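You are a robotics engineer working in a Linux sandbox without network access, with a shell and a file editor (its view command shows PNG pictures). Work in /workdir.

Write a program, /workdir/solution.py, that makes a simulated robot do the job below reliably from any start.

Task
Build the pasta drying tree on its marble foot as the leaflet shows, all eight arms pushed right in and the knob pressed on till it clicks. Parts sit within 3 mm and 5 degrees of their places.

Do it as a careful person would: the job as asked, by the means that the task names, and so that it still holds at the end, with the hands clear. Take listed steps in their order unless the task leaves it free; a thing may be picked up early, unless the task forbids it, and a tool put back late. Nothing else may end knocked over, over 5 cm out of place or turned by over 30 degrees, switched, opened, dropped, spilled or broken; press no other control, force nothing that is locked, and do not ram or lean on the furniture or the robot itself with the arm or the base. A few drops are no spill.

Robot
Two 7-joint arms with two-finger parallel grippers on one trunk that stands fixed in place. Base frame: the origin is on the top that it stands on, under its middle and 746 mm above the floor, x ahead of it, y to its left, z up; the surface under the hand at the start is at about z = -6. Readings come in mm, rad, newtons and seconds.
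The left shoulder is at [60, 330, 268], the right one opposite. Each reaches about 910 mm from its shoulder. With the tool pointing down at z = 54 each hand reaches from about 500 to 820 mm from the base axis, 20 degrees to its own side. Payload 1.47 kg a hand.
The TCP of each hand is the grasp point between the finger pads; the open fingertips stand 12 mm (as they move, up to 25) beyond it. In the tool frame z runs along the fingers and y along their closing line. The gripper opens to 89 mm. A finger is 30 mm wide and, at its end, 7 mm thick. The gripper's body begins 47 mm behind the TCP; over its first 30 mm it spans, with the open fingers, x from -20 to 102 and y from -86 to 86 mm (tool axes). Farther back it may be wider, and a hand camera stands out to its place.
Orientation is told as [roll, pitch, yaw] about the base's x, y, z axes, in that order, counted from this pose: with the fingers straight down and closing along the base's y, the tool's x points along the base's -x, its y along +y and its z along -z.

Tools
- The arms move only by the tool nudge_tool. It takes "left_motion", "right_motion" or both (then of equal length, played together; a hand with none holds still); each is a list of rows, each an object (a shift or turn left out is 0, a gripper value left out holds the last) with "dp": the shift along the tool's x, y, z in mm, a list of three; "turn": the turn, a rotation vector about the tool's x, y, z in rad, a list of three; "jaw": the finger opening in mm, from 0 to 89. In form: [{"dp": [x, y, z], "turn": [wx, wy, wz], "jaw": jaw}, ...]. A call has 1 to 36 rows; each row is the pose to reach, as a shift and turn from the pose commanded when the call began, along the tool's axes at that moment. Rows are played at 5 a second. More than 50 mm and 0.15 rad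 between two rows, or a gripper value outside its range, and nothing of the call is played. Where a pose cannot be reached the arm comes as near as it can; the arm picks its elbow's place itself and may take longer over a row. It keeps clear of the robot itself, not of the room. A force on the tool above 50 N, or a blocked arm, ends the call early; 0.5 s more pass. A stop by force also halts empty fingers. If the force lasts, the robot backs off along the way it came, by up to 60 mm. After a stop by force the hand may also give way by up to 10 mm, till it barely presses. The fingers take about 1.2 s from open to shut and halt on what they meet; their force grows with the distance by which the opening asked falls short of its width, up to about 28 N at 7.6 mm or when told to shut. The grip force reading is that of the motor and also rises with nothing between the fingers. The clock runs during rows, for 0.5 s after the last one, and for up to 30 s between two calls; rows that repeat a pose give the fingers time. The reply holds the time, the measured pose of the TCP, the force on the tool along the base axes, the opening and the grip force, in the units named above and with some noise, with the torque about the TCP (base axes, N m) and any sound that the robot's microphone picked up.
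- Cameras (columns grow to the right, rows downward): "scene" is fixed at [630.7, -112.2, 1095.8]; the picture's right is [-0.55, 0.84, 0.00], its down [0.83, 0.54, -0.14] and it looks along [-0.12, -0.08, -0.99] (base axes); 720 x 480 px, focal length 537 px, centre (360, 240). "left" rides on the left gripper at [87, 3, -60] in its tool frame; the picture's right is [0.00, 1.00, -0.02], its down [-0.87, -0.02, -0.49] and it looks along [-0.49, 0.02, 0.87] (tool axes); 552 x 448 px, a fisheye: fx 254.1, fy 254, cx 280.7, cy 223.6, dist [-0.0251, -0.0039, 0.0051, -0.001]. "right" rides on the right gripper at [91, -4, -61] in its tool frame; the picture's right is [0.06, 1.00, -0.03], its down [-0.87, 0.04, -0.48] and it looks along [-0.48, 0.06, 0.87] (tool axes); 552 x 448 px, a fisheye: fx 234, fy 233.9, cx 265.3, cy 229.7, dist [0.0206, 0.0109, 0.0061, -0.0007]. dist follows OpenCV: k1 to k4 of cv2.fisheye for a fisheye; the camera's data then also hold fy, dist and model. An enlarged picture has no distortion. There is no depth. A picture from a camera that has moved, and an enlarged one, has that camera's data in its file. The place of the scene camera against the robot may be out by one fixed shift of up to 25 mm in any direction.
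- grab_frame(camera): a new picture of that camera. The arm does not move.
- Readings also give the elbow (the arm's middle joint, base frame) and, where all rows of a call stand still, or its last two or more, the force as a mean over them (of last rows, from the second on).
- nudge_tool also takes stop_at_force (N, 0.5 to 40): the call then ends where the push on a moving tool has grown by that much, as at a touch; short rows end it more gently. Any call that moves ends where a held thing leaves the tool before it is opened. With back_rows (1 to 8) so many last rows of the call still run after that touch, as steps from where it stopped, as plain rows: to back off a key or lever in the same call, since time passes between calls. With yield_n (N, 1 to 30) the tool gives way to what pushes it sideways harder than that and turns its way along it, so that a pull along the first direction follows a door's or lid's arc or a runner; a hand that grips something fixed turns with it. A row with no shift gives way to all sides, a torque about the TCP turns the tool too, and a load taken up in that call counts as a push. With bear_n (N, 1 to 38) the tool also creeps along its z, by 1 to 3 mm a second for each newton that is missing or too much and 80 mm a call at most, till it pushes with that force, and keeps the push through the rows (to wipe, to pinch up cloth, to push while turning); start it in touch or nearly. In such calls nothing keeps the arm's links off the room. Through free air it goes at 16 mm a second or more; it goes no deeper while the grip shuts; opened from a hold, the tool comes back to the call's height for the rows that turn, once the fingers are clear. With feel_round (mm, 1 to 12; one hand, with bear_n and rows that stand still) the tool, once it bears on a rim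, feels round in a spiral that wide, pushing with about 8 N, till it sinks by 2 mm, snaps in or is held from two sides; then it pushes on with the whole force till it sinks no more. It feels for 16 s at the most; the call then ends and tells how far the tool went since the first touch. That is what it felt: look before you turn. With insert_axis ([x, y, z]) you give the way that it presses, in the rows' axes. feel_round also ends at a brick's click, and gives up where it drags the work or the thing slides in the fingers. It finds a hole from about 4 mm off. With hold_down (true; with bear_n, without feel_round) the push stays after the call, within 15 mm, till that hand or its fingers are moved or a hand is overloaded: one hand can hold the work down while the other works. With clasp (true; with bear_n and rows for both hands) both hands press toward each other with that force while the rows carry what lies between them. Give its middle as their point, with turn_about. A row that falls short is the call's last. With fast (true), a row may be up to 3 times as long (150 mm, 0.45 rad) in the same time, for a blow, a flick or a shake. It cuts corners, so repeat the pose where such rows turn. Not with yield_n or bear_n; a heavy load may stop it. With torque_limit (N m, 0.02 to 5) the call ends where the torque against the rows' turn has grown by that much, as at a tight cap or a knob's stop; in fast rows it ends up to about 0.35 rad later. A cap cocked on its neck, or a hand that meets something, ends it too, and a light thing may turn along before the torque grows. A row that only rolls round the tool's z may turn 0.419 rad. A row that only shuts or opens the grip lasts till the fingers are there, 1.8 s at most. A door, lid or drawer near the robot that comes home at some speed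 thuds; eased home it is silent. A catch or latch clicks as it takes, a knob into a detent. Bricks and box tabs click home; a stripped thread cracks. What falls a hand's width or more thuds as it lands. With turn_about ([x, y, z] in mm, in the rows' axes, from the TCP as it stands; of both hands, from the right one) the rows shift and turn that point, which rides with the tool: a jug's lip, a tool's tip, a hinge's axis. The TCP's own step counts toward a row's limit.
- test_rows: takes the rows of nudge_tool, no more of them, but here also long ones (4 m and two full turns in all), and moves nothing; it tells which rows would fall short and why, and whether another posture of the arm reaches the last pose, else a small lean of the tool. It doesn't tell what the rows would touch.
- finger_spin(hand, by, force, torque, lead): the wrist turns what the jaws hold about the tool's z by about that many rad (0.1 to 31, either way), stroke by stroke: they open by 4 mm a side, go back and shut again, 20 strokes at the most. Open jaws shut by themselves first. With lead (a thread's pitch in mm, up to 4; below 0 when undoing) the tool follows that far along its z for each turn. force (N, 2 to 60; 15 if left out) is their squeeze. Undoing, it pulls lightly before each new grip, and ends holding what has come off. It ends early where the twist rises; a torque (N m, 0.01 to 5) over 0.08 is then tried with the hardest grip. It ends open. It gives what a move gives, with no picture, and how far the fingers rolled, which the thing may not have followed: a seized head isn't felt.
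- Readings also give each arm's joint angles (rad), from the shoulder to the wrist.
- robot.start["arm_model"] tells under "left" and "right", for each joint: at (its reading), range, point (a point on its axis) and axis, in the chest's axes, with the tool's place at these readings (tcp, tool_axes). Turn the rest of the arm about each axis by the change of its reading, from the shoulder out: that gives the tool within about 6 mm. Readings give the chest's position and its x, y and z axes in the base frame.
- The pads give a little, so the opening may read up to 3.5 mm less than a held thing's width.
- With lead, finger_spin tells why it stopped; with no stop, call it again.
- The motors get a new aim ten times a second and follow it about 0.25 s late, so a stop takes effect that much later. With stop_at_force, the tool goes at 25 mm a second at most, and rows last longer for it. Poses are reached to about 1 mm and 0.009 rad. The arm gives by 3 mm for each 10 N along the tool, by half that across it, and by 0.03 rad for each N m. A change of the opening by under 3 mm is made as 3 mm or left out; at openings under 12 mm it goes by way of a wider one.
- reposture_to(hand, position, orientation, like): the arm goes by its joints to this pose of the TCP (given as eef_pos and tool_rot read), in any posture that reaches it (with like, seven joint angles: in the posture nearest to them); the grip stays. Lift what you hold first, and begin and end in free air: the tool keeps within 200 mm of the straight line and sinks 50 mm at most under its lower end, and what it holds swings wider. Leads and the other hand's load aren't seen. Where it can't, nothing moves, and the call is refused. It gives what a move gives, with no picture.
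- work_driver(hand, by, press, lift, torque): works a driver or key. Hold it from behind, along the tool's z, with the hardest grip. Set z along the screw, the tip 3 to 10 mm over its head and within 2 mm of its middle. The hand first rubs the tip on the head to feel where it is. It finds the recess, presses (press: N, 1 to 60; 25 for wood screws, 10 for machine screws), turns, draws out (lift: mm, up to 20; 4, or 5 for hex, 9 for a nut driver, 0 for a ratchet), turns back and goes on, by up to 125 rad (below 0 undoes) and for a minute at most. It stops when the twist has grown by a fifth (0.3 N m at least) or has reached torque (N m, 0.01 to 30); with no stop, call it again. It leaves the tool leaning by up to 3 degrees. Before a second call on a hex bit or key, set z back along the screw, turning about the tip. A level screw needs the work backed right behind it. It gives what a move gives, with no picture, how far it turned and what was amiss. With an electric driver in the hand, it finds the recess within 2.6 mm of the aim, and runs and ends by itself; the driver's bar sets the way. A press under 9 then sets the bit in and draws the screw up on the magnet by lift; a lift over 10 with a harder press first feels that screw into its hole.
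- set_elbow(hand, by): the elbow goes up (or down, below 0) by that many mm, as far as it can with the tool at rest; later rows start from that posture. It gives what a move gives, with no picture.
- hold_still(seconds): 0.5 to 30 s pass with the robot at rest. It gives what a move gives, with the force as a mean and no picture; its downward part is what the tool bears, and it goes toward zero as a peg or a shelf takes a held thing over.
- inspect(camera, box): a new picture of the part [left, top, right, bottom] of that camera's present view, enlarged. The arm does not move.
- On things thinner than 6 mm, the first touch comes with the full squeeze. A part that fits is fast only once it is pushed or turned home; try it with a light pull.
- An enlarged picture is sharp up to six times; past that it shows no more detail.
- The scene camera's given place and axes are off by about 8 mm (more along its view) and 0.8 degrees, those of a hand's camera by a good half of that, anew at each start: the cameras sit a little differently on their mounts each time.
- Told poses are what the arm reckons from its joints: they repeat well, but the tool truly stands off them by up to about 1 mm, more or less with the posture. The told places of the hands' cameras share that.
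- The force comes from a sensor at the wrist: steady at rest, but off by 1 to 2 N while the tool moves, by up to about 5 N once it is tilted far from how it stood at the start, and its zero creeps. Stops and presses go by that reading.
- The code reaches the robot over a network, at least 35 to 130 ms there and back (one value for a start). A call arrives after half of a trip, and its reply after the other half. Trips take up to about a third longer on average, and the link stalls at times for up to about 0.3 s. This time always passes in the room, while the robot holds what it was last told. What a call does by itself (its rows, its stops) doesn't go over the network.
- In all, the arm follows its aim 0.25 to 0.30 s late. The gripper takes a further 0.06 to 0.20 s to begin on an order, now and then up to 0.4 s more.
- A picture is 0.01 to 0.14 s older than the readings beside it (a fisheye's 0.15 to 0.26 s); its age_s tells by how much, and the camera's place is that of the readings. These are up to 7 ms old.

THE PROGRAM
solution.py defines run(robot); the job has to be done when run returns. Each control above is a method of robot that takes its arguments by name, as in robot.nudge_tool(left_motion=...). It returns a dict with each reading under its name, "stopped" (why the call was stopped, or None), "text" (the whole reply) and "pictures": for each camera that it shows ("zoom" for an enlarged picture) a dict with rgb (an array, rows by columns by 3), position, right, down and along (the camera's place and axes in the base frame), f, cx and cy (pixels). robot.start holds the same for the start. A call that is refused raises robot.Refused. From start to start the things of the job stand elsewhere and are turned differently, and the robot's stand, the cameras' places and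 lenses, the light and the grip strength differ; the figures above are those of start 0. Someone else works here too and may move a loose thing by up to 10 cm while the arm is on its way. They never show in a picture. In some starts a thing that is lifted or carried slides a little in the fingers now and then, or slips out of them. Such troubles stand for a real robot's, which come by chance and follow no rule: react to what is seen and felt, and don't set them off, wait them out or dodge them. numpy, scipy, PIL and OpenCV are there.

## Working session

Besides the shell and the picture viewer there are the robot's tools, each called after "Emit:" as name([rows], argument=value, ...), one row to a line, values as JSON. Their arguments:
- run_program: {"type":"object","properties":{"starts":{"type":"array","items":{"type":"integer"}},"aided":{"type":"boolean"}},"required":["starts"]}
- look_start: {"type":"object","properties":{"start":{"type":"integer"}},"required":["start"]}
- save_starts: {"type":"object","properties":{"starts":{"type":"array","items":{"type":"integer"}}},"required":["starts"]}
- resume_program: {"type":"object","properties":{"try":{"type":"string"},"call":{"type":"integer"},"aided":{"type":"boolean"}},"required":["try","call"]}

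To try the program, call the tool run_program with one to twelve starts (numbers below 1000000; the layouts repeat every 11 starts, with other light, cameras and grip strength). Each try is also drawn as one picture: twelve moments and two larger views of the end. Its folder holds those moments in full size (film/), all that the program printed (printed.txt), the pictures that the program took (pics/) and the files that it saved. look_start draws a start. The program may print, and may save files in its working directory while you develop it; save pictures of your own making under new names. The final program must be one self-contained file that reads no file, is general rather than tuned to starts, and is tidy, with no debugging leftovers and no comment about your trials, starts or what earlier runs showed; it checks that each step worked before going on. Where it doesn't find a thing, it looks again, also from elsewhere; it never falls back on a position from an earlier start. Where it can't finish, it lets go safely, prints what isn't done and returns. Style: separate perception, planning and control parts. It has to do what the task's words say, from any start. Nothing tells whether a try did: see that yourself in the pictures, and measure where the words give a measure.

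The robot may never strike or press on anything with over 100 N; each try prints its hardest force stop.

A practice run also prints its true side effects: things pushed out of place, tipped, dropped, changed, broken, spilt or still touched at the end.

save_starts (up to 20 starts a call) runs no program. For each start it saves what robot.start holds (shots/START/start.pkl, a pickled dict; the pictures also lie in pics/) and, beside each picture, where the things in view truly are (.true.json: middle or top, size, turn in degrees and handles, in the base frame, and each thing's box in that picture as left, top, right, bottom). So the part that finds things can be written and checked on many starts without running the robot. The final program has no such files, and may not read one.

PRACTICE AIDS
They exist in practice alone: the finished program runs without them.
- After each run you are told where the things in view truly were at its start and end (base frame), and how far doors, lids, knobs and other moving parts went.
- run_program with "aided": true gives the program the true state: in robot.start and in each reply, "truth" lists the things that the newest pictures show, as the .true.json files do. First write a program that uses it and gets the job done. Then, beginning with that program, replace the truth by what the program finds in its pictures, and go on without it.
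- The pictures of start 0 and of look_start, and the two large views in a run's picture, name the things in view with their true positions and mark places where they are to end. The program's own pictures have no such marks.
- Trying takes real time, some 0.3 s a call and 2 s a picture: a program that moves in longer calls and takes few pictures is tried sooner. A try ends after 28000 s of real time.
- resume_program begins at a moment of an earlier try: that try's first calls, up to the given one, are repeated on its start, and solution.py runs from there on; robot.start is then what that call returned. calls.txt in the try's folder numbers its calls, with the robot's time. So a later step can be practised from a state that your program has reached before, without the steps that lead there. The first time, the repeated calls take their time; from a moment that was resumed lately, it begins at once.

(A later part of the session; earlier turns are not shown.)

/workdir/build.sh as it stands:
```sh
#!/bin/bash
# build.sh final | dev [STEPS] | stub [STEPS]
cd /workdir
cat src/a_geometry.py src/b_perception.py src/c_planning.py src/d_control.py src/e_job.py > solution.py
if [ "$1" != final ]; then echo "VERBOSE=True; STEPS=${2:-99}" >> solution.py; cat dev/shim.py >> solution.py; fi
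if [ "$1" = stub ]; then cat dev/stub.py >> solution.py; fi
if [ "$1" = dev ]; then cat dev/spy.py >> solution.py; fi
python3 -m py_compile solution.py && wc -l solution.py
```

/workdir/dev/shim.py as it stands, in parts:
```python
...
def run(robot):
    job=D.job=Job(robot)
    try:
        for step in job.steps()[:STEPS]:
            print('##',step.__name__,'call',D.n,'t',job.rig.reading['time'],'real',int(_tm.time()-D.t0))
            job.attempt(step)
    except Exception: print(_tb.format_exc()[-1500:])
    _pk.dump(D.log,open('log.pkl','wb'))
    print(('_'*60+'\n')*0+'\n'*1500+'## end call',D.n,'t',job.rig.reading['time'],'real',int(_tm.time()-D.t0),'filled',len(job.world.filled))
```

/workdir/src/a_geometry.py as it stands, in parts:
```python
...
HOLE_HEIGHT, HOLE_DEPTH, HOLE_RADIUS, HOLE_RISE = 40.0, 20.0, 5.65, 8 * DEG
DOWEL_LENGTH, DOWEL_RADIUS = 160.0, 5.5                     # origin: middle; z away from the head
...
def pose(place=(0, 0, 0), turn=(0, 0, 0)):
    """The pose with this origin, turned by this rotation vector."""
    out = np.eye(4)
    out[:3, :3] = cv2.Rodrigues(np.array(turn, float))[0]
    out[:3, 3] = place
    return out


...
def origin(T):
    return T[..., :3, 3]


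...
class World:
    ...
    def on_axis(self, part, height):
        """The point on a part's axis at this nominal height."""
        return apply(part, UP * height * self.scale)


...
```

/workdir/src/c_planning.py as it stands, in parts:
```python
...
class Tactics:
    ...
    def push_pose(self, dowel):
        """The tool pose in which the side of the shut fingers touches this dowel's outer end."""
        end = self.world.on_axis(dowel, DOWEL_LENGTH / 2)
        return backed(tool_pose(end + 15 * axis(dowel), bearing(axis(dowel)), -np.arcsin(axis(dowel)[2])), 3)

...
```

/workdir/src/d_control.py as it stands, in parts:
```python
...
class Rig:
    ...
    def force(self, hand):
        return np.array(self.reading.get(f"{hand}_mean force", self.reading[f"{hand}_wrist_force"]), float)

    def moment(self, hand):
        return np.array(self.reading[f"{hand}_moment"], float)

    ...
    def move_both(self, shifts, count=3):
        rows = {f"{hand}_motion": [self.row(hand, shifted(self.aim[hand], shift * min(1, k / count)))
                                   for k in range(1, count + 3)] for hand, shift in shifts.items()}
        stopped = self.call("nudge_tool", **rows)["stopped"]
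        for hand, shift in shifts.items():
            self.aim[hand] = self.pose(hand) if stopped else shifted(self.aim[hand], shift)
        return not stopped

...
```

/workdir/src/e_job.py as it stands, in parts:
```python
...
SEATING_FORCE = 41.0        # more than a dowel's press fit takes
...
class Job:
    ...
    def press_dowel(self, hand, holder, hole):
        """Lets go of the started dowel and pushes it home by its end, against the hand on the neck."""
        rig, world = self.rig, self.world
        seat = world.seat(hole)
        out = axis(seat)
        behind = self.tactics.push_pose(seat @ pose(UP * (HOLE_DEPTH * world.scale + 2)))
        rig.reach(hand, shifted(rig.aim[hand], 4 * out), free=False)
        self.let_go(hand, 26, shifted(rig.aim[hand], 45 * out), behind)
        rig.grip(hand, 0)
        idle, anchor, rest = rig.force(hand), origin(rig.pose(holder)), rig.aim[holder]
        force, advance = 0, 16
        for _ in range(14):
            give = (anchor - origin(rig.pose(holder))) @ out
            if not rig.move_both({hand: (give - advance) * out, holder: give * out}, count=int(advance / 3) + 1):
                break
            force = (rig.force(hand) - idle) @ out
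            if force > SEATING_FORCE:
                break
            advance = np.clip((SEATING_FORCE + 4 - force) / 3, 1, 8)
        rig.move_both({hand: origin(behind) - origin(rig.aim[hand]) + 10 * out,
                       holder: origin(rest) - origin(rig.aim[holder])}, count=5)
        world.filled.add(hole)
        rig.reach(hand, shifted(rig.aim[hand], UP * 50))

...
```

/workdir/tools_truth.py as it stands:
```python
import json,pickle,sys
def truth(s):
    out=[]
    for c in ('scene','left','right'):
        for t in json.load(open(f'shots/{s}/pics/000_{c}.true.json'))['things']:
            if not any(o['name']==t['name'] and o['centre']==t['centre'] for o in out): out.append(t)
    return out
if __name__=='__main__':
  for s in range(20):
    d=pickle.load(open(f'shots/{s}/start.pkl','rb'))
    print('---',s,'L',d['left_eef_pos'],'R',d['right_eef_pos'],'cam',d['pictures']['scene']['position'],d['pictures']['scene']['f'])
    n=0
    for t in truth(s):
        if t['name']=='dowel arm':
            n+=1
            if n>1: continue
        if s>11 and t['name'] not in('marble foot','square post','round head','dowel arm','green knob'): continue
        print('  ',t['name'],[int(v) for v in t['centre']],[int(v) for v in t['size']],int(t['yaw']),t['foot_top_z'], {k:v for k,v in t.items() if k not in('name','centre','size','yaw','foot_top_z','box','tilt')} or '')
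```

```bash
cd /workdir && grep -v '^$' runs/022_start6/printed.txt | sed -n '40,175p' | cut -c1-200
```

```text
   . 45 measure_foot nud r 63.8 [450.2 -90.9 121.6] F [-0.3 -0.1 -0.2] M [-0.01, -0.02, -0.01] o 88.8  
   . 47 measure_foot rep r 66.5 [ 411.  -170.8  116.7] F [-0.1  0.2 -0.2] M [-0.01, -0.02, -0.01] o 88.8 dq 0.02 
   . 48 measure_foot nud r 67.7 [ 411.  -170.9  116.7] F [-0.2  0.1 -0.1] M [0.01, -0.03, -0.01] o 88.8  
   . 50 measure_foot rep r 70.1 [374.  -63.7 112.1] F [-0.2 -0.2 -0.1] M [0.03, -0.01, -0.01] o 88.8 dq 0.10 
   . 51 measure_foot rep r 71.7 [429.2 -69.  118.2] F [-0.1 -0.1 -0.2] M [0.0, -0.03, 0.0] o 88.8 dq 0.02 
   . 52 measure_foot nud r 72.9 [429.  -69.4 118.1] F [-0.2  0.1 -0.1] M [0.01, -0.07, 0.04] o 88.8  
## set_post call 53 t 72.9 real 75
   . 54 take rep r 75.2 [449.   71.6  94.9] F [ 0.2  0.3 -0.2] M [-0.04, -0.01, -0.03] o 88.8 dq 0.01 
   . 55 take nud r 77.0 [449.   71.3  95.4] F [0.  0.2 0. ] M [-0.04, -0.03, 0.0] o 56.0  
   . 56 locate nud r 78.6 [417.6  26.2  95.2] F [-0.  -0.2 -0.1] M [-0.02, 0.03, -0.02] o 56.0  
   . 58 locate nud r 80.2 [449.2  70.9  95.1] F [ 0.2  0.1 -0.1] M [0.0, 0.01, 0.0] o 56.0  
  fit post lying [0. 0. 0.] [([525.0, 19.0, 5.0], 55.0, 90)]
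   . 60 take nud r 81.9 [484.1  46.9  53.1] F [ 0.2  0.2 -0.3] M [-0.02, 0.01, 0.0] o 56.0  
   . 61 take nud r 85.3 [500.5  35.5  23.2] F [ 0.1  0.1 -0.1] M [-0.04, -0.01, 0.0] o 56.0  
   . 62 take nud r 87.3 [500.4  35.5  23.2] F [-0.1  0.2  0.1] M [0.0, 0.01, -0.03] o 26.5  
   . 63 take nud r 89.9 [449.3  70.9  94.9] F [ 0.1  0.  -0.9] M [-0.04, 0.03, -0.04] o 26.5  
   . 64 bring rep r 92.1 [468.4 -48.6 128.9] F [-0.5  0.2 -0.9] M [-0.04, -0.05, 0.04] o 26.5 dq 0.00 
   . 65 bring rep r 94.3 [ 429.1 -105.5  178.4] F [-0.3  0.  -1. ] M [-0.02, -0.01, 0.01] o 26.5 dq 0.01 
   . 66 bring nud r 95.5 [ 429.1 -105.5  178.3] F [-0.2  0.  -0.9] M [-0.04, -0.04, 0.04] o 26.5  
  fit socket level [0. 0. 0.] [([417.0, -119.0, 5.0], 138.0, 0)]
   . 69 aim_load nud r 97.2 [ 428.7 -105.9  143.8] F [-0.3  0.2 -1. ] M [-0.04, -0.03, 0.04] o 26.5  
   . 70 lower nud r 101.2 [ 429.6 -105.4  118.5] F [-2.  -1.   9.8] M [-0.15, 0.21, 0.0] o 26.5  
   . 71 shift_foot nud r 102.4 [ 429.4 -105.6  118.6] F [-0.7 -0.2  0.6] M [-0.05, 0.07, 0.01] o 26.5  
   . 72 let_go nud r 104.0 [ 429.5 -105.6  118.6] F [-0.2  0.1  0.2] M [-0.02, -0.03, 0.02] o 54.5  
   . 73 let_go nud r 105.6 [462.2 -68.8 168.5] F [-0.2  0.1  0.5] M [-0.02, -0.02, 0.01] o 54.5  
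## set_head call 73 t 105.6 real 116
   . 74 take rep r 107.3 [ 536.5 -223.7  180.4] F [-0.1  0.   0.1] M [-0.02, -0.01, -0.01] o 54.5 dq 0.00 
   . 75 take rep r 108.7 [ 461.8 -355.2  170.3] F [ 0.   0.  -0.1] M [-0.01, 0.01, 0.0] o 54.5 dq 0.01 
   . 76 take nud r 109.9 [ 462.  -355.1  170.2] F [-0.1  0.  -0.2] M [-0.03, 0.03, 0.0] o 54.5  
   . 77 locate nud r 111.5 [ 462.2 -410.6  170.1] F [-0.2 -0.2 -0.1] M [-0.04, -0.01, -0.01] o 54.5  
   . 79 locate nud r 113.2 [ 461.8 -355.2  170.2] F [-0.3  0.1 -0.1] M [0.02, 0.02, 0.0] o 54.5  
  fit head lying [ 0.   0.  -0.5] [([462.0, -355.0, 31.0], 33.0, 0)]
   . 81 take nud r 114.9 [ 461.8 -355.5  109.7] F [ 0.2 -0.1 -0.3] M [0.01, 0.0, 0.0] o 49.5  
   . 82 take nud r 118.5 [ 461.7 -355.3   71.3] F [-0.2  0.  -0.1] M [-0.03, -0.04, -0.01] o 49.5  
   . 83 take nud r 120.3 [ 461.8 -355.3   71.4] F [-0.3 -0.1 -0.1] M [0.03, -0.05, -0.01] o 29.5  
   . 84 take nud r 122.9 [ 461.5 -355.5  169.9] F [-0.1 -0.1 -1.2] M [0.02, -0.01, -0.01] o 29.5  
   . 85 bring rep r 124.5 [ 436.5 -163.5  285.4] F [ 0.  -0.1 -1.1] M [0.01, 0.01, 0.0] o 29.5 dq 0.01 
   . 86 bring rep r 125.4 [ 416.5 -119.3  299. ] F [ 0.  -0.1 -1. ] M [0.01, 0.0, 0.0] o 29.5 dq 0.07 
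   . 87 bring nud r 126.6 [ 416.8 -119.8  299.1] F [-0.  -0.2 -1.1] M [0.0, 0.01, 0.0] o 29.5  
   . 88 set_head nud r 128.2 [ 368.5 -131.7  299.2] F [-0.2 -0.1 -1. ] M [-0.01, 0.0, 0.0] o 29.5  
  fit post standing [0.  0.  0.1] [([417.0, -119.0, 89.0], -132.0, 0)]
   . 91 aim_load nud r 130.3 [ 417.1 -119.7  264.4] F [ 0.1 -0.1 -1.3] M [0.02, -0.05, 0.0] o 29.5  
   . 92 aim_load nud r 131.5 [ 415.8 -119.   264.1] F [-0.2 -0.2 -1.2] M [0.01, -0.01, 0.0] o 29.5  
   . 93 lower nud r 135.3 [ 416.3 -118.7  239.4] F [-0.6 -0.6  3.5] M [-0.1, 0.08, 0.01] o 29.5  
   . 94 set_head nud r 136.5 [ 416.4 -119.7  239.6] F [-0.2  0.4  0.3] M [0.05, -0.02, 0.0] o 29.5  
   . 95 let_go nud r 138.1 [ 416.4 -119.7  239.6] F [-0.2  0.1 -0.1] M [-0.01, -0.02, 0.0] o 50.0  
   . 96 let_go nud r 139.7 [ 416.7 -119.4  294.1] F [-0.2 -0.1 -0.1] M [0.02, 0.01, -0.01] o 50.0  
  fit head standing [-0.  -0.   0.2] [([417.0, -119.0, 199.0], 48.0, 0)]
## free_knob call 97 t 139.7 real 159
   . 98 park rep r 142.3 [ 360.9 -378.6  345.2] F [ 0.   0.2 -0.4] M [-0.03, 0.02, 0.0] o 50.0 dq 0.01 
   . 99 take rep l 143.8 [408.9 152.3 288.7] F [ 0.  -0.2  0.2] M [0.02, 0.01, -0.02] o 88.8 dq 0.01 
   . 100 take rep l 145.9 [335.1 -17.7 207.7] F [ 0.2 -0.2  0.6] M [0.03, 0.03, -0.01] o 88.8 dq 0.03 
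   . 101 take rep l 147.2 [ 171.5 -131.2  118.2] F [ 0.1 -0.4  0.3] M [0.05, 0.02, -0.01] o 88.8 dq 0.04 
   . 102 take nud l 149.8 [ 172.4 -132.4  118. ] F [0.1 0.  0.2] M [-0.04, 0.03, -0.01] o 56.0  
   . 103 locate nud l 151.4 [ 226.9 -132.1  117.7] F [ 0.4 -0.2  0.3] M [0.01, 0.02, -0.01] o 56.0  
   . 105 locate nud l 153.1 [ 171.4 -131.9  118.4] F [-0.1 -0.2  0.1] M [0.03, 0.03, 0.0] o 56.0  
  fit knob lying [ 0.   0.  -0.2] [([172.0, -132.0, 6.0], 43.0, 0)]
   . 107 take nud l 154.8 [ 171.4 -131.6   57.5] F [ 0.1 -0.1 -0.1] M [0.0, 0.02, -0.01] o 50.0  
   . 108 take nud l 158.4 [ 172.1 -131.7   19.6] F [ 0.2 -0.   0.1] M [-0.01, 0.03, -0.01] o 50.0  
   . 109 take nud l 160.2 [ 172.  -131.6   19.5] F [0.2 0.  0.3] M [-0.01, 0.03, -0.02] o 27.2  
   . 110 take nud l 162.8 [ 172.  -132.   118.3] F [ 0.1 -0.1  0.4] M [0.01, 0.0, -0.01] o 27.2  
   . 111 put_down rep l 164.6 [163.3 -88.8  90.2] F [ 0.1 -0.2  0.4] M [0.02, 0.02, -0.01] o 27.2 dq 0.17 
   . 112 put_down nud l 165.8 [163.2 -89.1  90.2] F [ 0.2 -0.2  0.4] M [0.04, 0.03, -0.01] o 27.2  
   . 114 aim_load nud l 167.6 [163.3 -89.   29.8] F [-0.  -0.3  0.1] M [0.03, 0.0, -0.01] o 27.2  
   . 115 put_down nud l 169.8 [163.  -89.1  19.6] F [0.2 0.  0.7] M [0.0, 0.02, -0.01] o 27.2  ["stopped in row 8 (left hand): the force on the tool changed by as much as was asked; the commanded pose
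   . 116 let_go nud l 171.8 [163.  -89.2  19.5] F [ 0.1 -0.   0.3] M [0.0, 0.0, -0.01] o 50.5  
   . 117 let_go nud l 173.6 [162.8 -88.9  90.4] F [-0.1  0.   0.2] M [0.02, 0.02, -0.01] o 50.5  
## fit_arm call 117 t 173.6 real 195
   . 118 take rep l 176.0 [ 303.7 -170.8  234.4] F [-0.1  0.1  0.5] M [-0.02, -0.02, 0.0] o 50.5 dq 0.03 
   . 119 take rep l 177.7 [ 415.7 -139.6  386.3] F [-0.5  0.   0.9] M [0.01, -0.08, 0.0] o 50.5 dq 0.01 
   . 120 take rep l 179.8 [ 592.3 -130.6  107.8] F [-0.4  0.   1.3] M [0.04, -0.09, 0.01] o 50.5 dq 0.01 
   . 121 take nud l 181.2 [ 592.3 -130.9  108.2] F [-0.6  0.1  1.2] M [0.02, -0.12, 0.02] o 56.5  
   . 122 locate nud l 182.8 [ 543.5 -104.9  107.9] F [-0.9  0.1  1.1] M [0.05, -0.12, 0.02] o 56.5  
   . 124 locate nud l 184.5 [ 592.  -130.5  107.9] F [-0.5 -0.1  1.1] M [0.04, -0.11, 0.02] o 56.5  
  fit dowel lying [0. 0. 0.] []
   . 126 take nud l 186.2 [ 582.6 -149.    51.9] F [-0.6 -0.1  0.9] M [0.02, -0.1, 0.02] o 21.2  
   . 127 take nud l 189.0 [ 583.4 -148.9   27.3] F [-1.   0.1  1.1] M [0.04, -0.18, 0.05] o 21.2  
   . 128 take nud l 190.8 [ 583.4 -148.9   27.3] F [-1.1 -0.   1.1] M [0.04, -0.21, 0.06] o 11.2  
   . 129 take nud l 193.2 [ 592.5 -130.8  108. ] F [-0.5  0.1  1.1] M [0.03, -0.09, 0.01] o 11.2  
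   . 130 fit_arm rep l 194.8 [546.   23.7 241.3] F [-0.3 -0.2  1.1] M [0.06, -0.08, -0.01] o 11.2 dq 0.01 
   . 131 fit_arm nud l 196.0 [546.2  23.7 240.1] F [-0.5 -0.1  0.8] M [0.02, -0.1, 0.0] o 11.2  
   . 132 hold_head rep r 199.1 [ 417.  -119.6  295.2] F [ 0.  -0.3 -0.2] M [0.04, 0.01, -0.01] o 50.0 dq 0.04 
   . 133 hold_head nud r 200.3 [ 417.  -119.5  295.2] F [-0.2 -0.3 -0.3] M [0.03, -0.01, -0.01] o 50.0  
  fit head standing [0. 0. 0.] [([417.0, -119.0, 199.0], 48.0, 0)]
   . 135 hold_head nud r 201.8 [ 417.1 -119.2  268.3] F [-0.  -0.2 -0.5] M [0.05, -0.01, 0.0] o 50.0  
   . 136 hold_head nud r 204.8 [ 416.9 -119.3  240.5] F [-0.1 -0.3 -0.2] M [0.05, 0.03, 0.0] o 50.0  
   . 137 hold_head nud r 206.6 [ 417.  -119.2  240.7] F [-0.1 -0.3 -0.1] M [0.01, 0.0, 0.0] o 30.0  
  fit head standing [0. 0. 0.] [([417.0, -119.0, 199.0], 48.0, 0)]
   . 139 enter_dowel nud l 207.8 [542.9  20.4 239.8] F [-0.3 -0.2  1. ] M [0.02, -0.07, 0.0] o 11.2  
   . 141 enter_dowel nud l 209.3 [522.4  -2.5 235.1] F [-0.4 -0.1  0.8] M [0.01, -0.06, 0.0] o 11.2  
   . 143 aim_load nud l 210.6 [515.1  -9.6 233.9] F [-0.4 -0.1  0.7] M [0.02, -0.07, -0.01] o 11.2  
   . 144 enter_dowel nud l 212.6 [509.3 -16.5 232.3] F [ 0.1  0.4 -0.1] M [0.09, -0.14, 0.0] o 11.2  
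   . 145 enter_dowel nud l 214.2 [506.7 -19.6 232. ] F [2.1 3.8 0.8] M [0.1, -0.14, -0.06] o 11.2  
   . 146 press_dowel nud l 215.4 [507.3 -19.  231.9] F [1.  2.  0.3] M [0.07, -0.2, 0.01] o 11.2  
   . 147 let_go nud l 217.0 [507.1 -19.2 232.1] F [-0.1  0.5  0.8] M [-0.02, -0.05, -0.01] o 26.0  
   . 148 let_go nud l 219.0 [562.6  42.4 228.8] F [0.8 0.  0.1] M [0.04, 0.08, 0.0] o 26.0  
   . 149 press_dowel nud l 220.8 [562.5  42.4 228.8] F [ 0.6 -0.2  0.1] M [0.03, 0.09, -0.01] o 0.0  
   . 150 press_dowel nud l 223.0 [554.5  34.3 226.3] F [4.  3.4 0.6] M [0.05, 0.07, 0.0] o 0.0  
   . 150 press_dowel nud r 223.0 [ 416.1 -120.6  240.8] F [-3.4 -3.5  2.1] M [0.05, 0.05, 0.03] o 30.0  
   . 151 press_dowel nud l 224.6 [553.2  33.8 226.5] F [8.6 8.4 1.4] M [0.05, 0.09, 0.01] o 0.0  
   . 151 press_dowel nud r 224.6 [ 416.  -121.   241.1] F [-7.3 -7.6  5.3] M [-0.1, 0.16, 0.02] o 30.0  
   . 152 press_dowel nud l 226.2 [551.7  31.1 225.7] F [10.8 11.3  2.1] M [0.04, 0.07, 0.0] o 0.0  
   . 152 press_dowel nud r 226.2 [ 416.4 -120.7  241.1] F [ -9.3 -10.    4.7] M [-0.16, 0.24, 0.03] o 30.0  
   . 153 press_dowel nud l 227.8 [549.9  30.4 225.5] F [13.8 15.   2.7] M [0.07, 0.04, 0.0] o 0.0  
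   . 153 press_dowel nud r 227.8 [ 416.2 -121.2  241.1] F [-11.9 -12.5   5.8] M [-0.09, 0.2, 0.04] o 30.0  
   . 154 press_dowel nud l 229.4 [549.   30.2 224.2] F [18.3 19.7  2.8] M [0.12, 0.1, 0.01] o 0.0  
   . 154 press_dowel nud r 229.4 [ 416.9 -121.2  241.2] F [-15.9 -16.7   7.5] M [-0.13, 0.26, 0.03] o 30.0  
   . 155 press_dowel nud l 231.0 [547.9  29.8 224.4] F [20.8 22.9  3.1] M [0.11, 0.1, 0.01] o 0.0  
   . 155 press_dowel nud r 231.0 [ 416.5 -121.6  241.1] F [-18.3 -19.6   8.6] M [-0.22, 0.28, 0.03] o 30.0  
   . 156 press_dowel nud l 232.4 [547.7  29.4 223.5] F [22.2 25.   2.4] M [0.12, 0.08, 0.02] o 0.0  
   . 156 press_dowel nud r 232.4 [ 417.3 -121.7  241.1] F [-20.5 -21.8   8. ] M [-0.19, 0.34, 0.02] o 30.0  
   . 157 press_dowel nud l 234.0 [547.1  29.6 222.5] F [23.6 26.6  2.6] M [0.15, 0.07, 0.01] o 0.0  
   . 157 press_dowel nud r 234.0 [ 418.  -121.3  240.9] F [-21.8 -23.6   8.8] M [-0.27, 0.38, 0.02] o 30.0  
   . 158 press_dowel nud l 235.4 [546.8  29.5 222. ] F [25.  28.4  1.8] M [0.16, 0.07, 0.01] o 0.0  
   . 158 press_dowel nud r 235.4 [ 418.4 -121.3  240.8] F [-23.7 -26.    9.9] M [-0.35, 0.44, 0.02] o 30.5  
   . 159 press_dowel nud l 236.6 [546.   28.9 222.2] F [25.7 29.4  2.1] M [0.16, 0.05, 0.01] o 0.0  
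   . 159 press_dowel nud r 236.6 [ 418.3 -121.6  240.8] F [-24.2 -26.6  10.2] M [-0.35, 0.44, 0.02] o 30.5  
   . 160 press_dowel nud l 237.9 [546.2  28.7 221.2] F [26.5 30.1  1.5] M [0.17, 0.1, 0.02] o 0.0  
   . 160 press_dowel nud r 237.9 [ 419.1 -121.7  240.8] F [-25.3 -28.3  11.2] M [-0.49, 0.51, 0.0] o 30.0  
   . 161 press_dowel nud l 239.2 [545.6  28.1 220.8] F [26.8 30.8  1.8] M [0.17, 0.09, 0.02] o 0.0  
   . 161 press_dowel nud r 239.2 [ 419.1 -121.8  240.8] F [-25.5 -28.6  11.3] M [-0.46, 0.51, 0.0] o 30.0  
   . 162 press_dowel nud l 240.3 [545.   28.1 220.8] F [27.8 31.2  1.8] M [0.14, 0.07, 0.02] o 0.0  
   . 162 press_dowel nud r 240.3 [ 418.9 -121.8  240.8] F [-26.1 -28.9  11.5] M [-0.45, 0.46, 0.09] o 30.0  
   . 163 press_dowel nud l 242.3 [569.   50.2 230.1] F [ 0.6 -0.2  0.1] M [0.05, 0.05, -0.01] o 0.0  
   . 163 press_dowel nud r 242.3 [ 416.8 -119.7  240.4] F [-0.1 -0.9  0.7] M [0.04, -0.02, 0.0] o 30.0  
   . 164 press_dowel nud l 243.8 [568.7  49.5 280.1] F [ 0.3 -0.1  0.4] M [0.02, 0.04, -0.01] o 0.0  
   . 165 let_go nud r 245.6 [ 416.8 -119.7  240.4] F [-0.1 -0.6 -0.1] M [0.05, -0.04, 0.0] o 50.0  
   . 166 let_go nud r 247.2 [ 417.  -119.7  295.6] F [-0.4 -0.7 -0.1] M [0.06, -0.03, 0.0] o 50.0  
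## fit_arm call 166 t 247.2 real 308
   . 167 park rep r 249.6 [ 360.3 -380.1  345.4] F [-0.1 -0.3 -0.4] M [0.04, -0.02, 0.0] o 50.0 dq 0.01 
   . 168 take rep l 250.8 [492.6  70.8 245.3] F [-0.1 -0.2  0.8] M [0.01, -0.03, -0.02] o 0.0 dq 0.00 
   . 169 take rep l 252.2 [317.6  15.7 107.6] F [-0.7 -0.2  1.1] M [0.01, -0.15, -0.01] o 0.0 dq 0.03 
   . 170 take nud l 254.2 [318.3  16.  107.7] F [-0.6 -0.1  1.1] M [0.02, -0.14, -0.01] o 55.5  
   . 171 locate nud l 255.8 [305.7  69.7 108. ] F [-0.7  0.4  1.2] M [-0.01, -0.15, 0.0] o 55.5  
   . 173 locate nud l 257.5 [318.5  16.  108.1] F [-0.6  0.1  1.2] M [-0.07, -0.17, 0.02] o 55.5  
  fit dowel lying [0. 0. 0.] []
```

View /workdir/runs/022_start6/film.png

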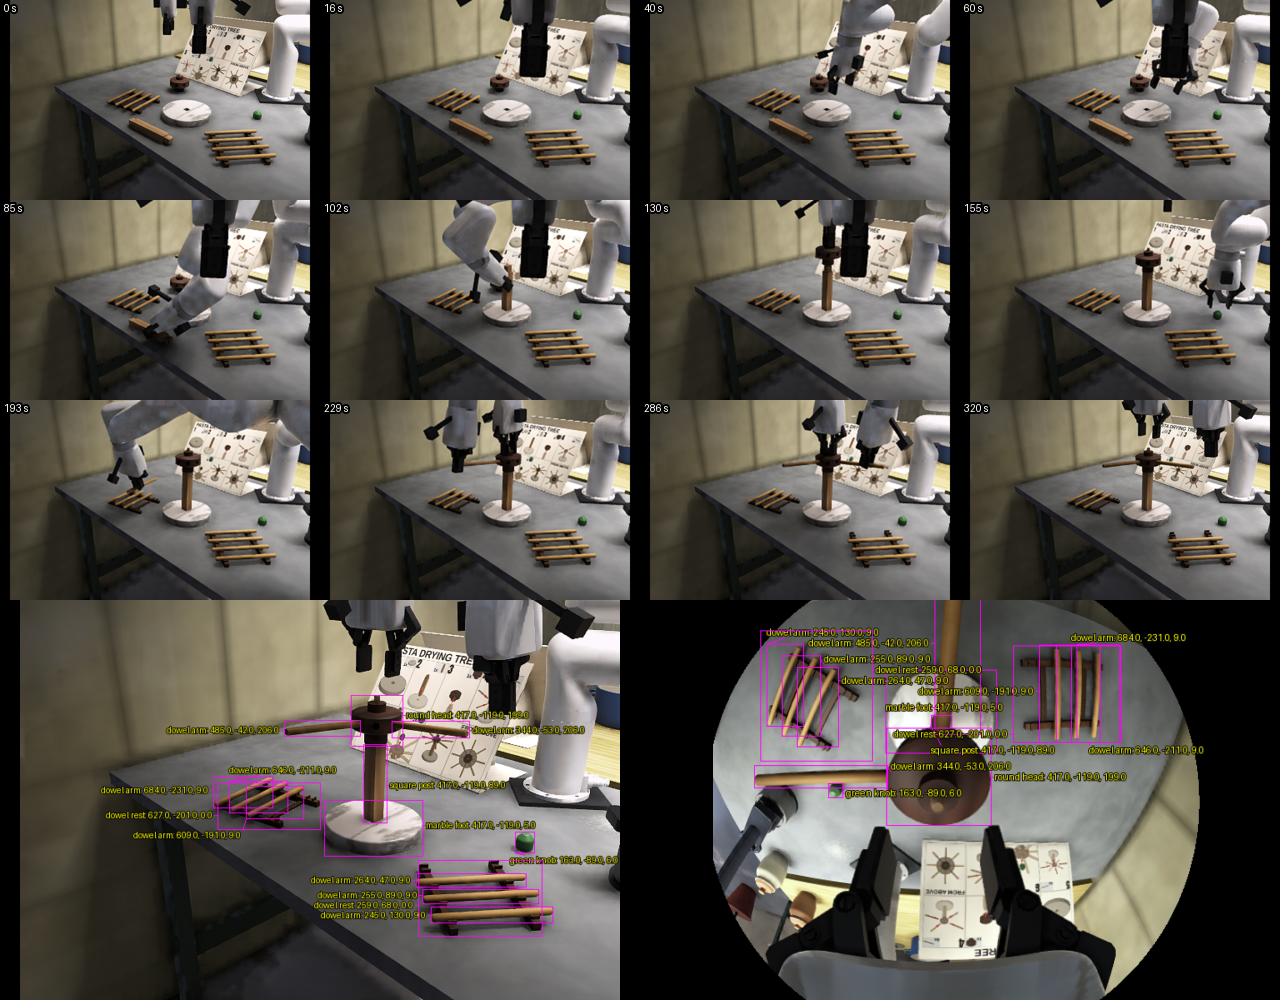

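```bash
cd /workdir && grep -v '^$' runs/022_start6/printed.txt | sed -n '186,240p' | cut -c1-160; python3 -c "
from tools_truth import truth
for t in truth(6).values() if isinstance(truth(6),dict) else truth(6): print(t)
" | head -3 | cut -c1-400
```

```text
  fit head standing [0. 0. 0.] [([417.0, -119.0, 199.0], 47.0, 0)]
   . 186 hold_head nud r 278.3 [ 417.3 -120.1  267.9] F [-0.1 -0.5 -0.2] M [0.09, -0.02, 0.0] o 50.0  
   . 187 hold_head nud r 281.3 [ 417.1 -119.6  240. ] F [-0.3 -0.6 -0.2] M [0.11, -0.09, 0.0] o 50.0  
   . 188 hold_head nud r 283.3 [ 417.  -119.6  240.1] F [-0.3 -0.7 -0.1] M [0.13, -0.05, 0.0] o 30.0  
  fit head standing [0. 0. 0.] [([417.0, -119.0, 199.0], 47.0, 0)]
   . 190 enter_dowel nud l 284.5 [279.6   9.2 239.8] F [ 0.4 -0.3  0. ] M [0.03, 0.04, -0.01] o 11.2  
   . 192 enter_dowel nud l 286.0 [302.4 -12.3 235.4] F [ 0.4 -0.4  0.2] M [0.01, 0.03, -0.02] o 11.2  
   . 194 aim_load nud l 287.3 [309.6 -18.6 234.1] F [ 0.3 -0.2  0.2] M [0.0, 0.03, -0.02] o 11.2  
   . 195 aim_load nud l 288.5 [309.9 -19.6 234.4] F [ 0.4 -0.2  0.3] M [0.02, 0.08, -0.02] o 11.2  
   . 196 enter_dowel nud l 290.5 [316.  -25.1 232.4] F [-0.3  0.3 -1.2] M [0.13, 0.22, -0.04] o 11.2  
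   . 197 enter_dowel nud l 292.3 [320.3 -29.4 232.6] F [-5.2  4.8  2.3] M [0.05, 0.05, -0.05] o 11.2  
   . 198 press_dowel nud l 293.5 [318.5 -28.1 232.3] F [-2.   2.6  0.5] M [0.08, 0.14, 0.0] o 11.2  
   . 199 let_go nud l 295.1 [318.9 -28.4 232.6] F [-0.2  0.3  0.4] M [0.03, 0.03, -0.01] o 26.0  
   . 200 let_go nud l 297.1 [258.6  29.1 228.6] F [-0.3  0.1  0.3] M [0.0, -0.02, -0.02] o 26.0  
   . 201 press_dowel nud l 298.7 [258.6  29.2 228.6] F [ 0.  -0.   0.3] M [0.0, 0.0, -0.03] o 0.0  
   . 202 press_dowel nud l 300.9 [267.7  20.  225.3] F [-6.   5.7  1.6] M [-0.02, 0.03, -0.01] o 0.0  
   . 202 press_dowel nud r 300.9 [ 419.7 -122.3  240.7] F [ 5.  -5.1  0.4] M [-0.03, -0.02, 0.06] o 30.0  
   . 203 press_dowel nud l 302.5 [268.9  18.7 224.3] F [-8.7  8.   2. ] M [0.02, 0.03, -0.02] o 0.0  
   . 203 press_dowel nud r 302.5 [ 418.2 -121.6  240.7] F [ 8.2 -7.7 -0.1] M [-0.19, -0.25, 0.06] o 30.0  
   . 204 press_dowel nud l 304.1 [271.1  16.2 222.8] F [-12.5  11.4   2.2] M [-0.02, -0.02, -0.01] o 0.0  
   . 204 press_dowel nud r 304.1 [ 417.8 -121.3  240.7] F [ 11.4 -10.8  -0.1] M [-0.27, -0.3, 0.07] o 30.0  
   . 205 press_dowel nud l 305.7 [273.8  13.7 220.6] F [-16.9  15.6   2.3] M [-0.02, 0.02, -0.02] o 0.0  
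   . 205 press_dowel nud r 305.7 [ 417.7 -122.   240.8] F [ 15.2 -13.9  -2.1] M [-0.19, -0.28, 0.09] o 30.0  
   . 206 press_dowel nud l 307.3 [275.9  11.4 218.9] F [-18.7  17.7   1.7] M [-0.07, 0.05, 0.0] o 0.0  
   . 206 press_dowel nud r 307.3 [ 417.3 -121.6  240.7] F [ 17.2 -16.1  -2.2] M [-0.16, -0.29, 0.14] o 30.0  
   . 207 press_dowel nud l 308.9 [277.1   9.6 217.6] F [-23.9  22.6   3.9] M [-0.02, 0.02, -0.01] o 0.0  
   . 207 press_dowel nud r 308.9 [ 417.4 -122.   240.7] F [ 20.6 -18.8  -2.6] M [-0.19, -0.26, 0.13] o 30.0  
   . 208 press_dowel nud l 310.4 [276.8   9.8 216.5] F [-27.2  25.4   3.8] M [-0.05, 0.01, 0.01] o 0.0  
   . 208 press_dowel nud r 310.4 [ 416.6 -122.1  240.8] F [ 24.  -21.8  -4.4] M [-0.29, -0.41, 0.1] o 30.0  
   . 209 press_dowel nud l 311.6 [276.9  10.1 215.9] F [-29.1  27.4   4.2] M [-0.06, 0.0, 0.01] o 0.0  
   . 209 press_dowel nud r 311.6 [ 416.6 -122.   240.8] F [ 25.2 -23.4  -4.4] M [-0.27, -0.42, 0.14] o 30.0  
   . 210 press_dowel nud l 312.8 [276.2  10.6 215.6] F [-30.   28.5   4.1] M [-0.06, -0.02, -0.01] o 0.0  
   . 210 press_dowel nud r 312.8 [ 415.9 -121.5  241. ] F [ 26.6 -24.7  -4.5] M [-0.3, -0.49, 0.17] o 30.0  
   . 211 press_dowel nud l 314.8 [251.6  36.3 229.7] F [-0.  -0.   0.4] M [0.02, 0.0, -0.02] o 0.0  
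   . 211 press_dowel nud r 314.8 [ 416.8 -119.6  240. ] F [ 0.  -0.3 -1.1] M [-0.01, 0.03, 0.0] o 30.0  
   . 212 press_dowel nud l 316.1 [250.5  36.4 279.8] F [-0.1  0.2  0.7] M [0.01, 0.0, -0.02] o 0.0  
   . 213 let_go nud r 317.9 [ 416.8 -119.5  240.1] F [ 0.  -0.3 -0.4] M [0.08, -0.02, 0.0] o 50.0  
   . 214 let_go nud r 319.5 [ 416.9 -119.6  295.5] F [-0.  -0.5 -0.1] M [0.05, 0.04, 0.0] o 50.0  
## end call 214 t 319.5 real 414 filled 2
{'name': 'marble foot', 'centre': [417.0, -119.0, 5.0], 'size': [172.0, 172.0, 26.0], 'yaw': 138.0, 'tilt': 0, 'foot_top_z': [-8.0, 18.0], 'box': [366, 240, 483, 307]}
{'name': 'square post', 'centre': [525.0, 19.0, 5.0], 'size': [26.0, 26.0, 182.0], 'yaw': 55.0, 'tilt': 90, 'foot_top_z': [-8.0, 18.0], 'box': [285, 283, 391, 347]}
{'name': 'round head', 'centre': [462.0, -355.0, 31.0], 'size': [81.0, 81.0, 78.0], 'yaw': 33.0, 'tilt': 0, 'foot_top_z': [-8.0, 70.0], 'box': [384, 176, 430, 222]}
```

```bash
cd /workdir && for i in 010 011 012 013 014; do echo == $i; grep -v '^$' runs/${i}_start2/printed.txt | wc -l; done; grep -n "bear_n\|feel_round" dev/e*.py | cut -c1-220
```

```text
== 010
7
== 011
29
== 012
27
== 013
36
== 014
30
```

```bash
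cd /workdir && python3 - <<'E'
p='src/e_job.py'; s=open(p).read()
a=s.index("        idle, anchor, rest = rig.force(hand), origin(rig.pose(holder)), rig.aim[holder]")
b=s.index("        world.filled.add(hole)")
s=s[:a]+'''        idle, idle_moment, holder_idle = rig.force(hand), rig.moment(hand), rig.force(holder)
        anchor, rest = origin(rig.pose(holder)), rig.aim[holder]
        home, root = origin(self.tactics.push_pose(seat)), world.on_axis(seat, (HOLE_DEPTH - DOWEL_LENGTH) / 2)
        depths = []
        for round_ in range(22):
            push, give = rig.force(hand) - idle, anchor - origin(rig.pose(holder))
            lever = origin(rig.pose(hand)) + give - root
            bending = 1000 * (rig.moment(hand) - idle_moment) + np.cross(lever, push)
            sideways = np.cross(bending, lever) / (lever @ lever)
            short = np.linalg.norm(lever) - np.linalg.norm(home - root)
            print('    press', round_, np.round([push @ out, short], 1), sideways, (rig.force(holder) - holder_idle)[2].round(1))
            depths = depths + [short] if push @ out > SEATING_FORCE - 5 else []
            if len(depths) > 2 and push @ out > SEATING_FORCE and depths[-3] - short < 0.4:
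                break
            advance = np.clip((SEATING_FORCE + 3 - push @ out) / 2.5, -2, 7) if round_ else 16
            give[2] = np.clip((rig.force(holder) - holder_idle)[2] / 8, -1, 1)
            if not rig.move_both({hand: (give @ out - advance) * out + np.clip(1.2 * sideways, -3, 3), holder: give},
                                 count=int(max(advance, 0) / 3) + 1):
                break
        rig.move_both({hand: origin(behind) - origin(rig.aim[hand]) + 10 * out,
                       holder: origin(rest) - origin(rig.aim[holder])}, count=5)
'''+s[b:]
open(p,'w').write(s)
p='dev/shim.py'; s=open(p).read()
s=s.replace("""print(('_'*60+'\\n')*0+'\\n'*1500+""","""print(' '*3000+'\\n'+""")
open(p,'w').write(s)
E
./build.sh stub
```

```text
1432 solution.py
```

Emit:
run_program(starts=[6], aided=true)

```text
start 6: the program ran to its end; ended at 908 s after 581 calls; force stops 0; side effects: none; picture: runs/023_start6/film.png
truly, at the start (base frame, mm): marble foot middle [417.0, -119.0, 5.0], turned 138.0 degrees; square post middle [525.0, 19.0, 5.0], turned 55.0 degrees; round head middle [462.0, -355.0, 31.0], turned 33.0 degrees; dowel arm middle [683.0, -231.0, 9.0], turned -118.0 degrees; dowel arm middle [646.0, -211.0, 9.0], turned -118.0 degrees; dowel arm middle [608.0, -191.0, 9.0], turned -118.0 degrees; dowel arm middle [571.0, -171.0, 9.0], turned -118.0 degrees; dowel arm middle [274.0, 6.0, 9.0], turned -167.0 degrees; dowel arm middle [265.0, 47.0, 9.0], turned -167.0 degrees; dowel arm middle [255.0, 88.0, 9.0], turned -167.0 degrees; dowel arm middle [245.0, 130.0, 9.0], turned -167.0 degrees; green knob middle [172.0, -132.0, 6.0], turned 43.0 degrees; dowel rest middle [627.0, -201.0, 0.0], turned 152.0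 degrees; dowel rest middle [260.0, 68.0, 0.0], turned 103.0 degrees; leaflet middle [298.0, -510.0, 115.0], turned 138.0 degrees
truly, at the end (base frame, mm): marble foot middle [413.0, -122.0, 5.0], turned 152.0 degrees; square post middle [413.0, -122.0, 89.0], turned -117.0 degrees; round head middle [413.0, -122.0, 199.0], turned 64.0 degrees; dowel arm middle [447.0, -214.0, 206.0], turned -70.0 degrees; dowel arm middle [510.0, -174.0, 205.0], turned -30.0 degrees; dowel arm middle [373.0, -212.0, 205.0], turned 66.0 degrees; dowel arm middle [458.0, -35.0, 205.0], turned -117.0 degrees; dowel arm middle [326.0, -78.0, 205.0], turned -27.0 degrees; dowel arm middle [506.0, -91.0, 206.0], turned -162.0 degrees; dowel arm middle [320.0, -153.0, 206.0], turned 18.0 degrees; dowel arm middle [379.0, -31.0, 206.0], turned -69.0 degrees; green knob middle [413.0, -122.0, 241.0], turned 42.0 degrees; leaflet middle [298.0, -510.0, 115.0], turned 138.0 degrees
                                                                                                                                                                                                                                                                                                                                                                                                                                                                                                                                                                                                                                                                                                                                                                                                                                                                                                                                                                                                                                                                                                                                                                                                                                                                                                                                                                                                                                                                            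                                                                                                                                                                                                                                                                                                                                                                                                                                                                                                                                                                                                                                                                                                                                                                                                                                                                                                                                                                                                                                                                            
## end call 581 t 907.8 real 1392 filled 8
```

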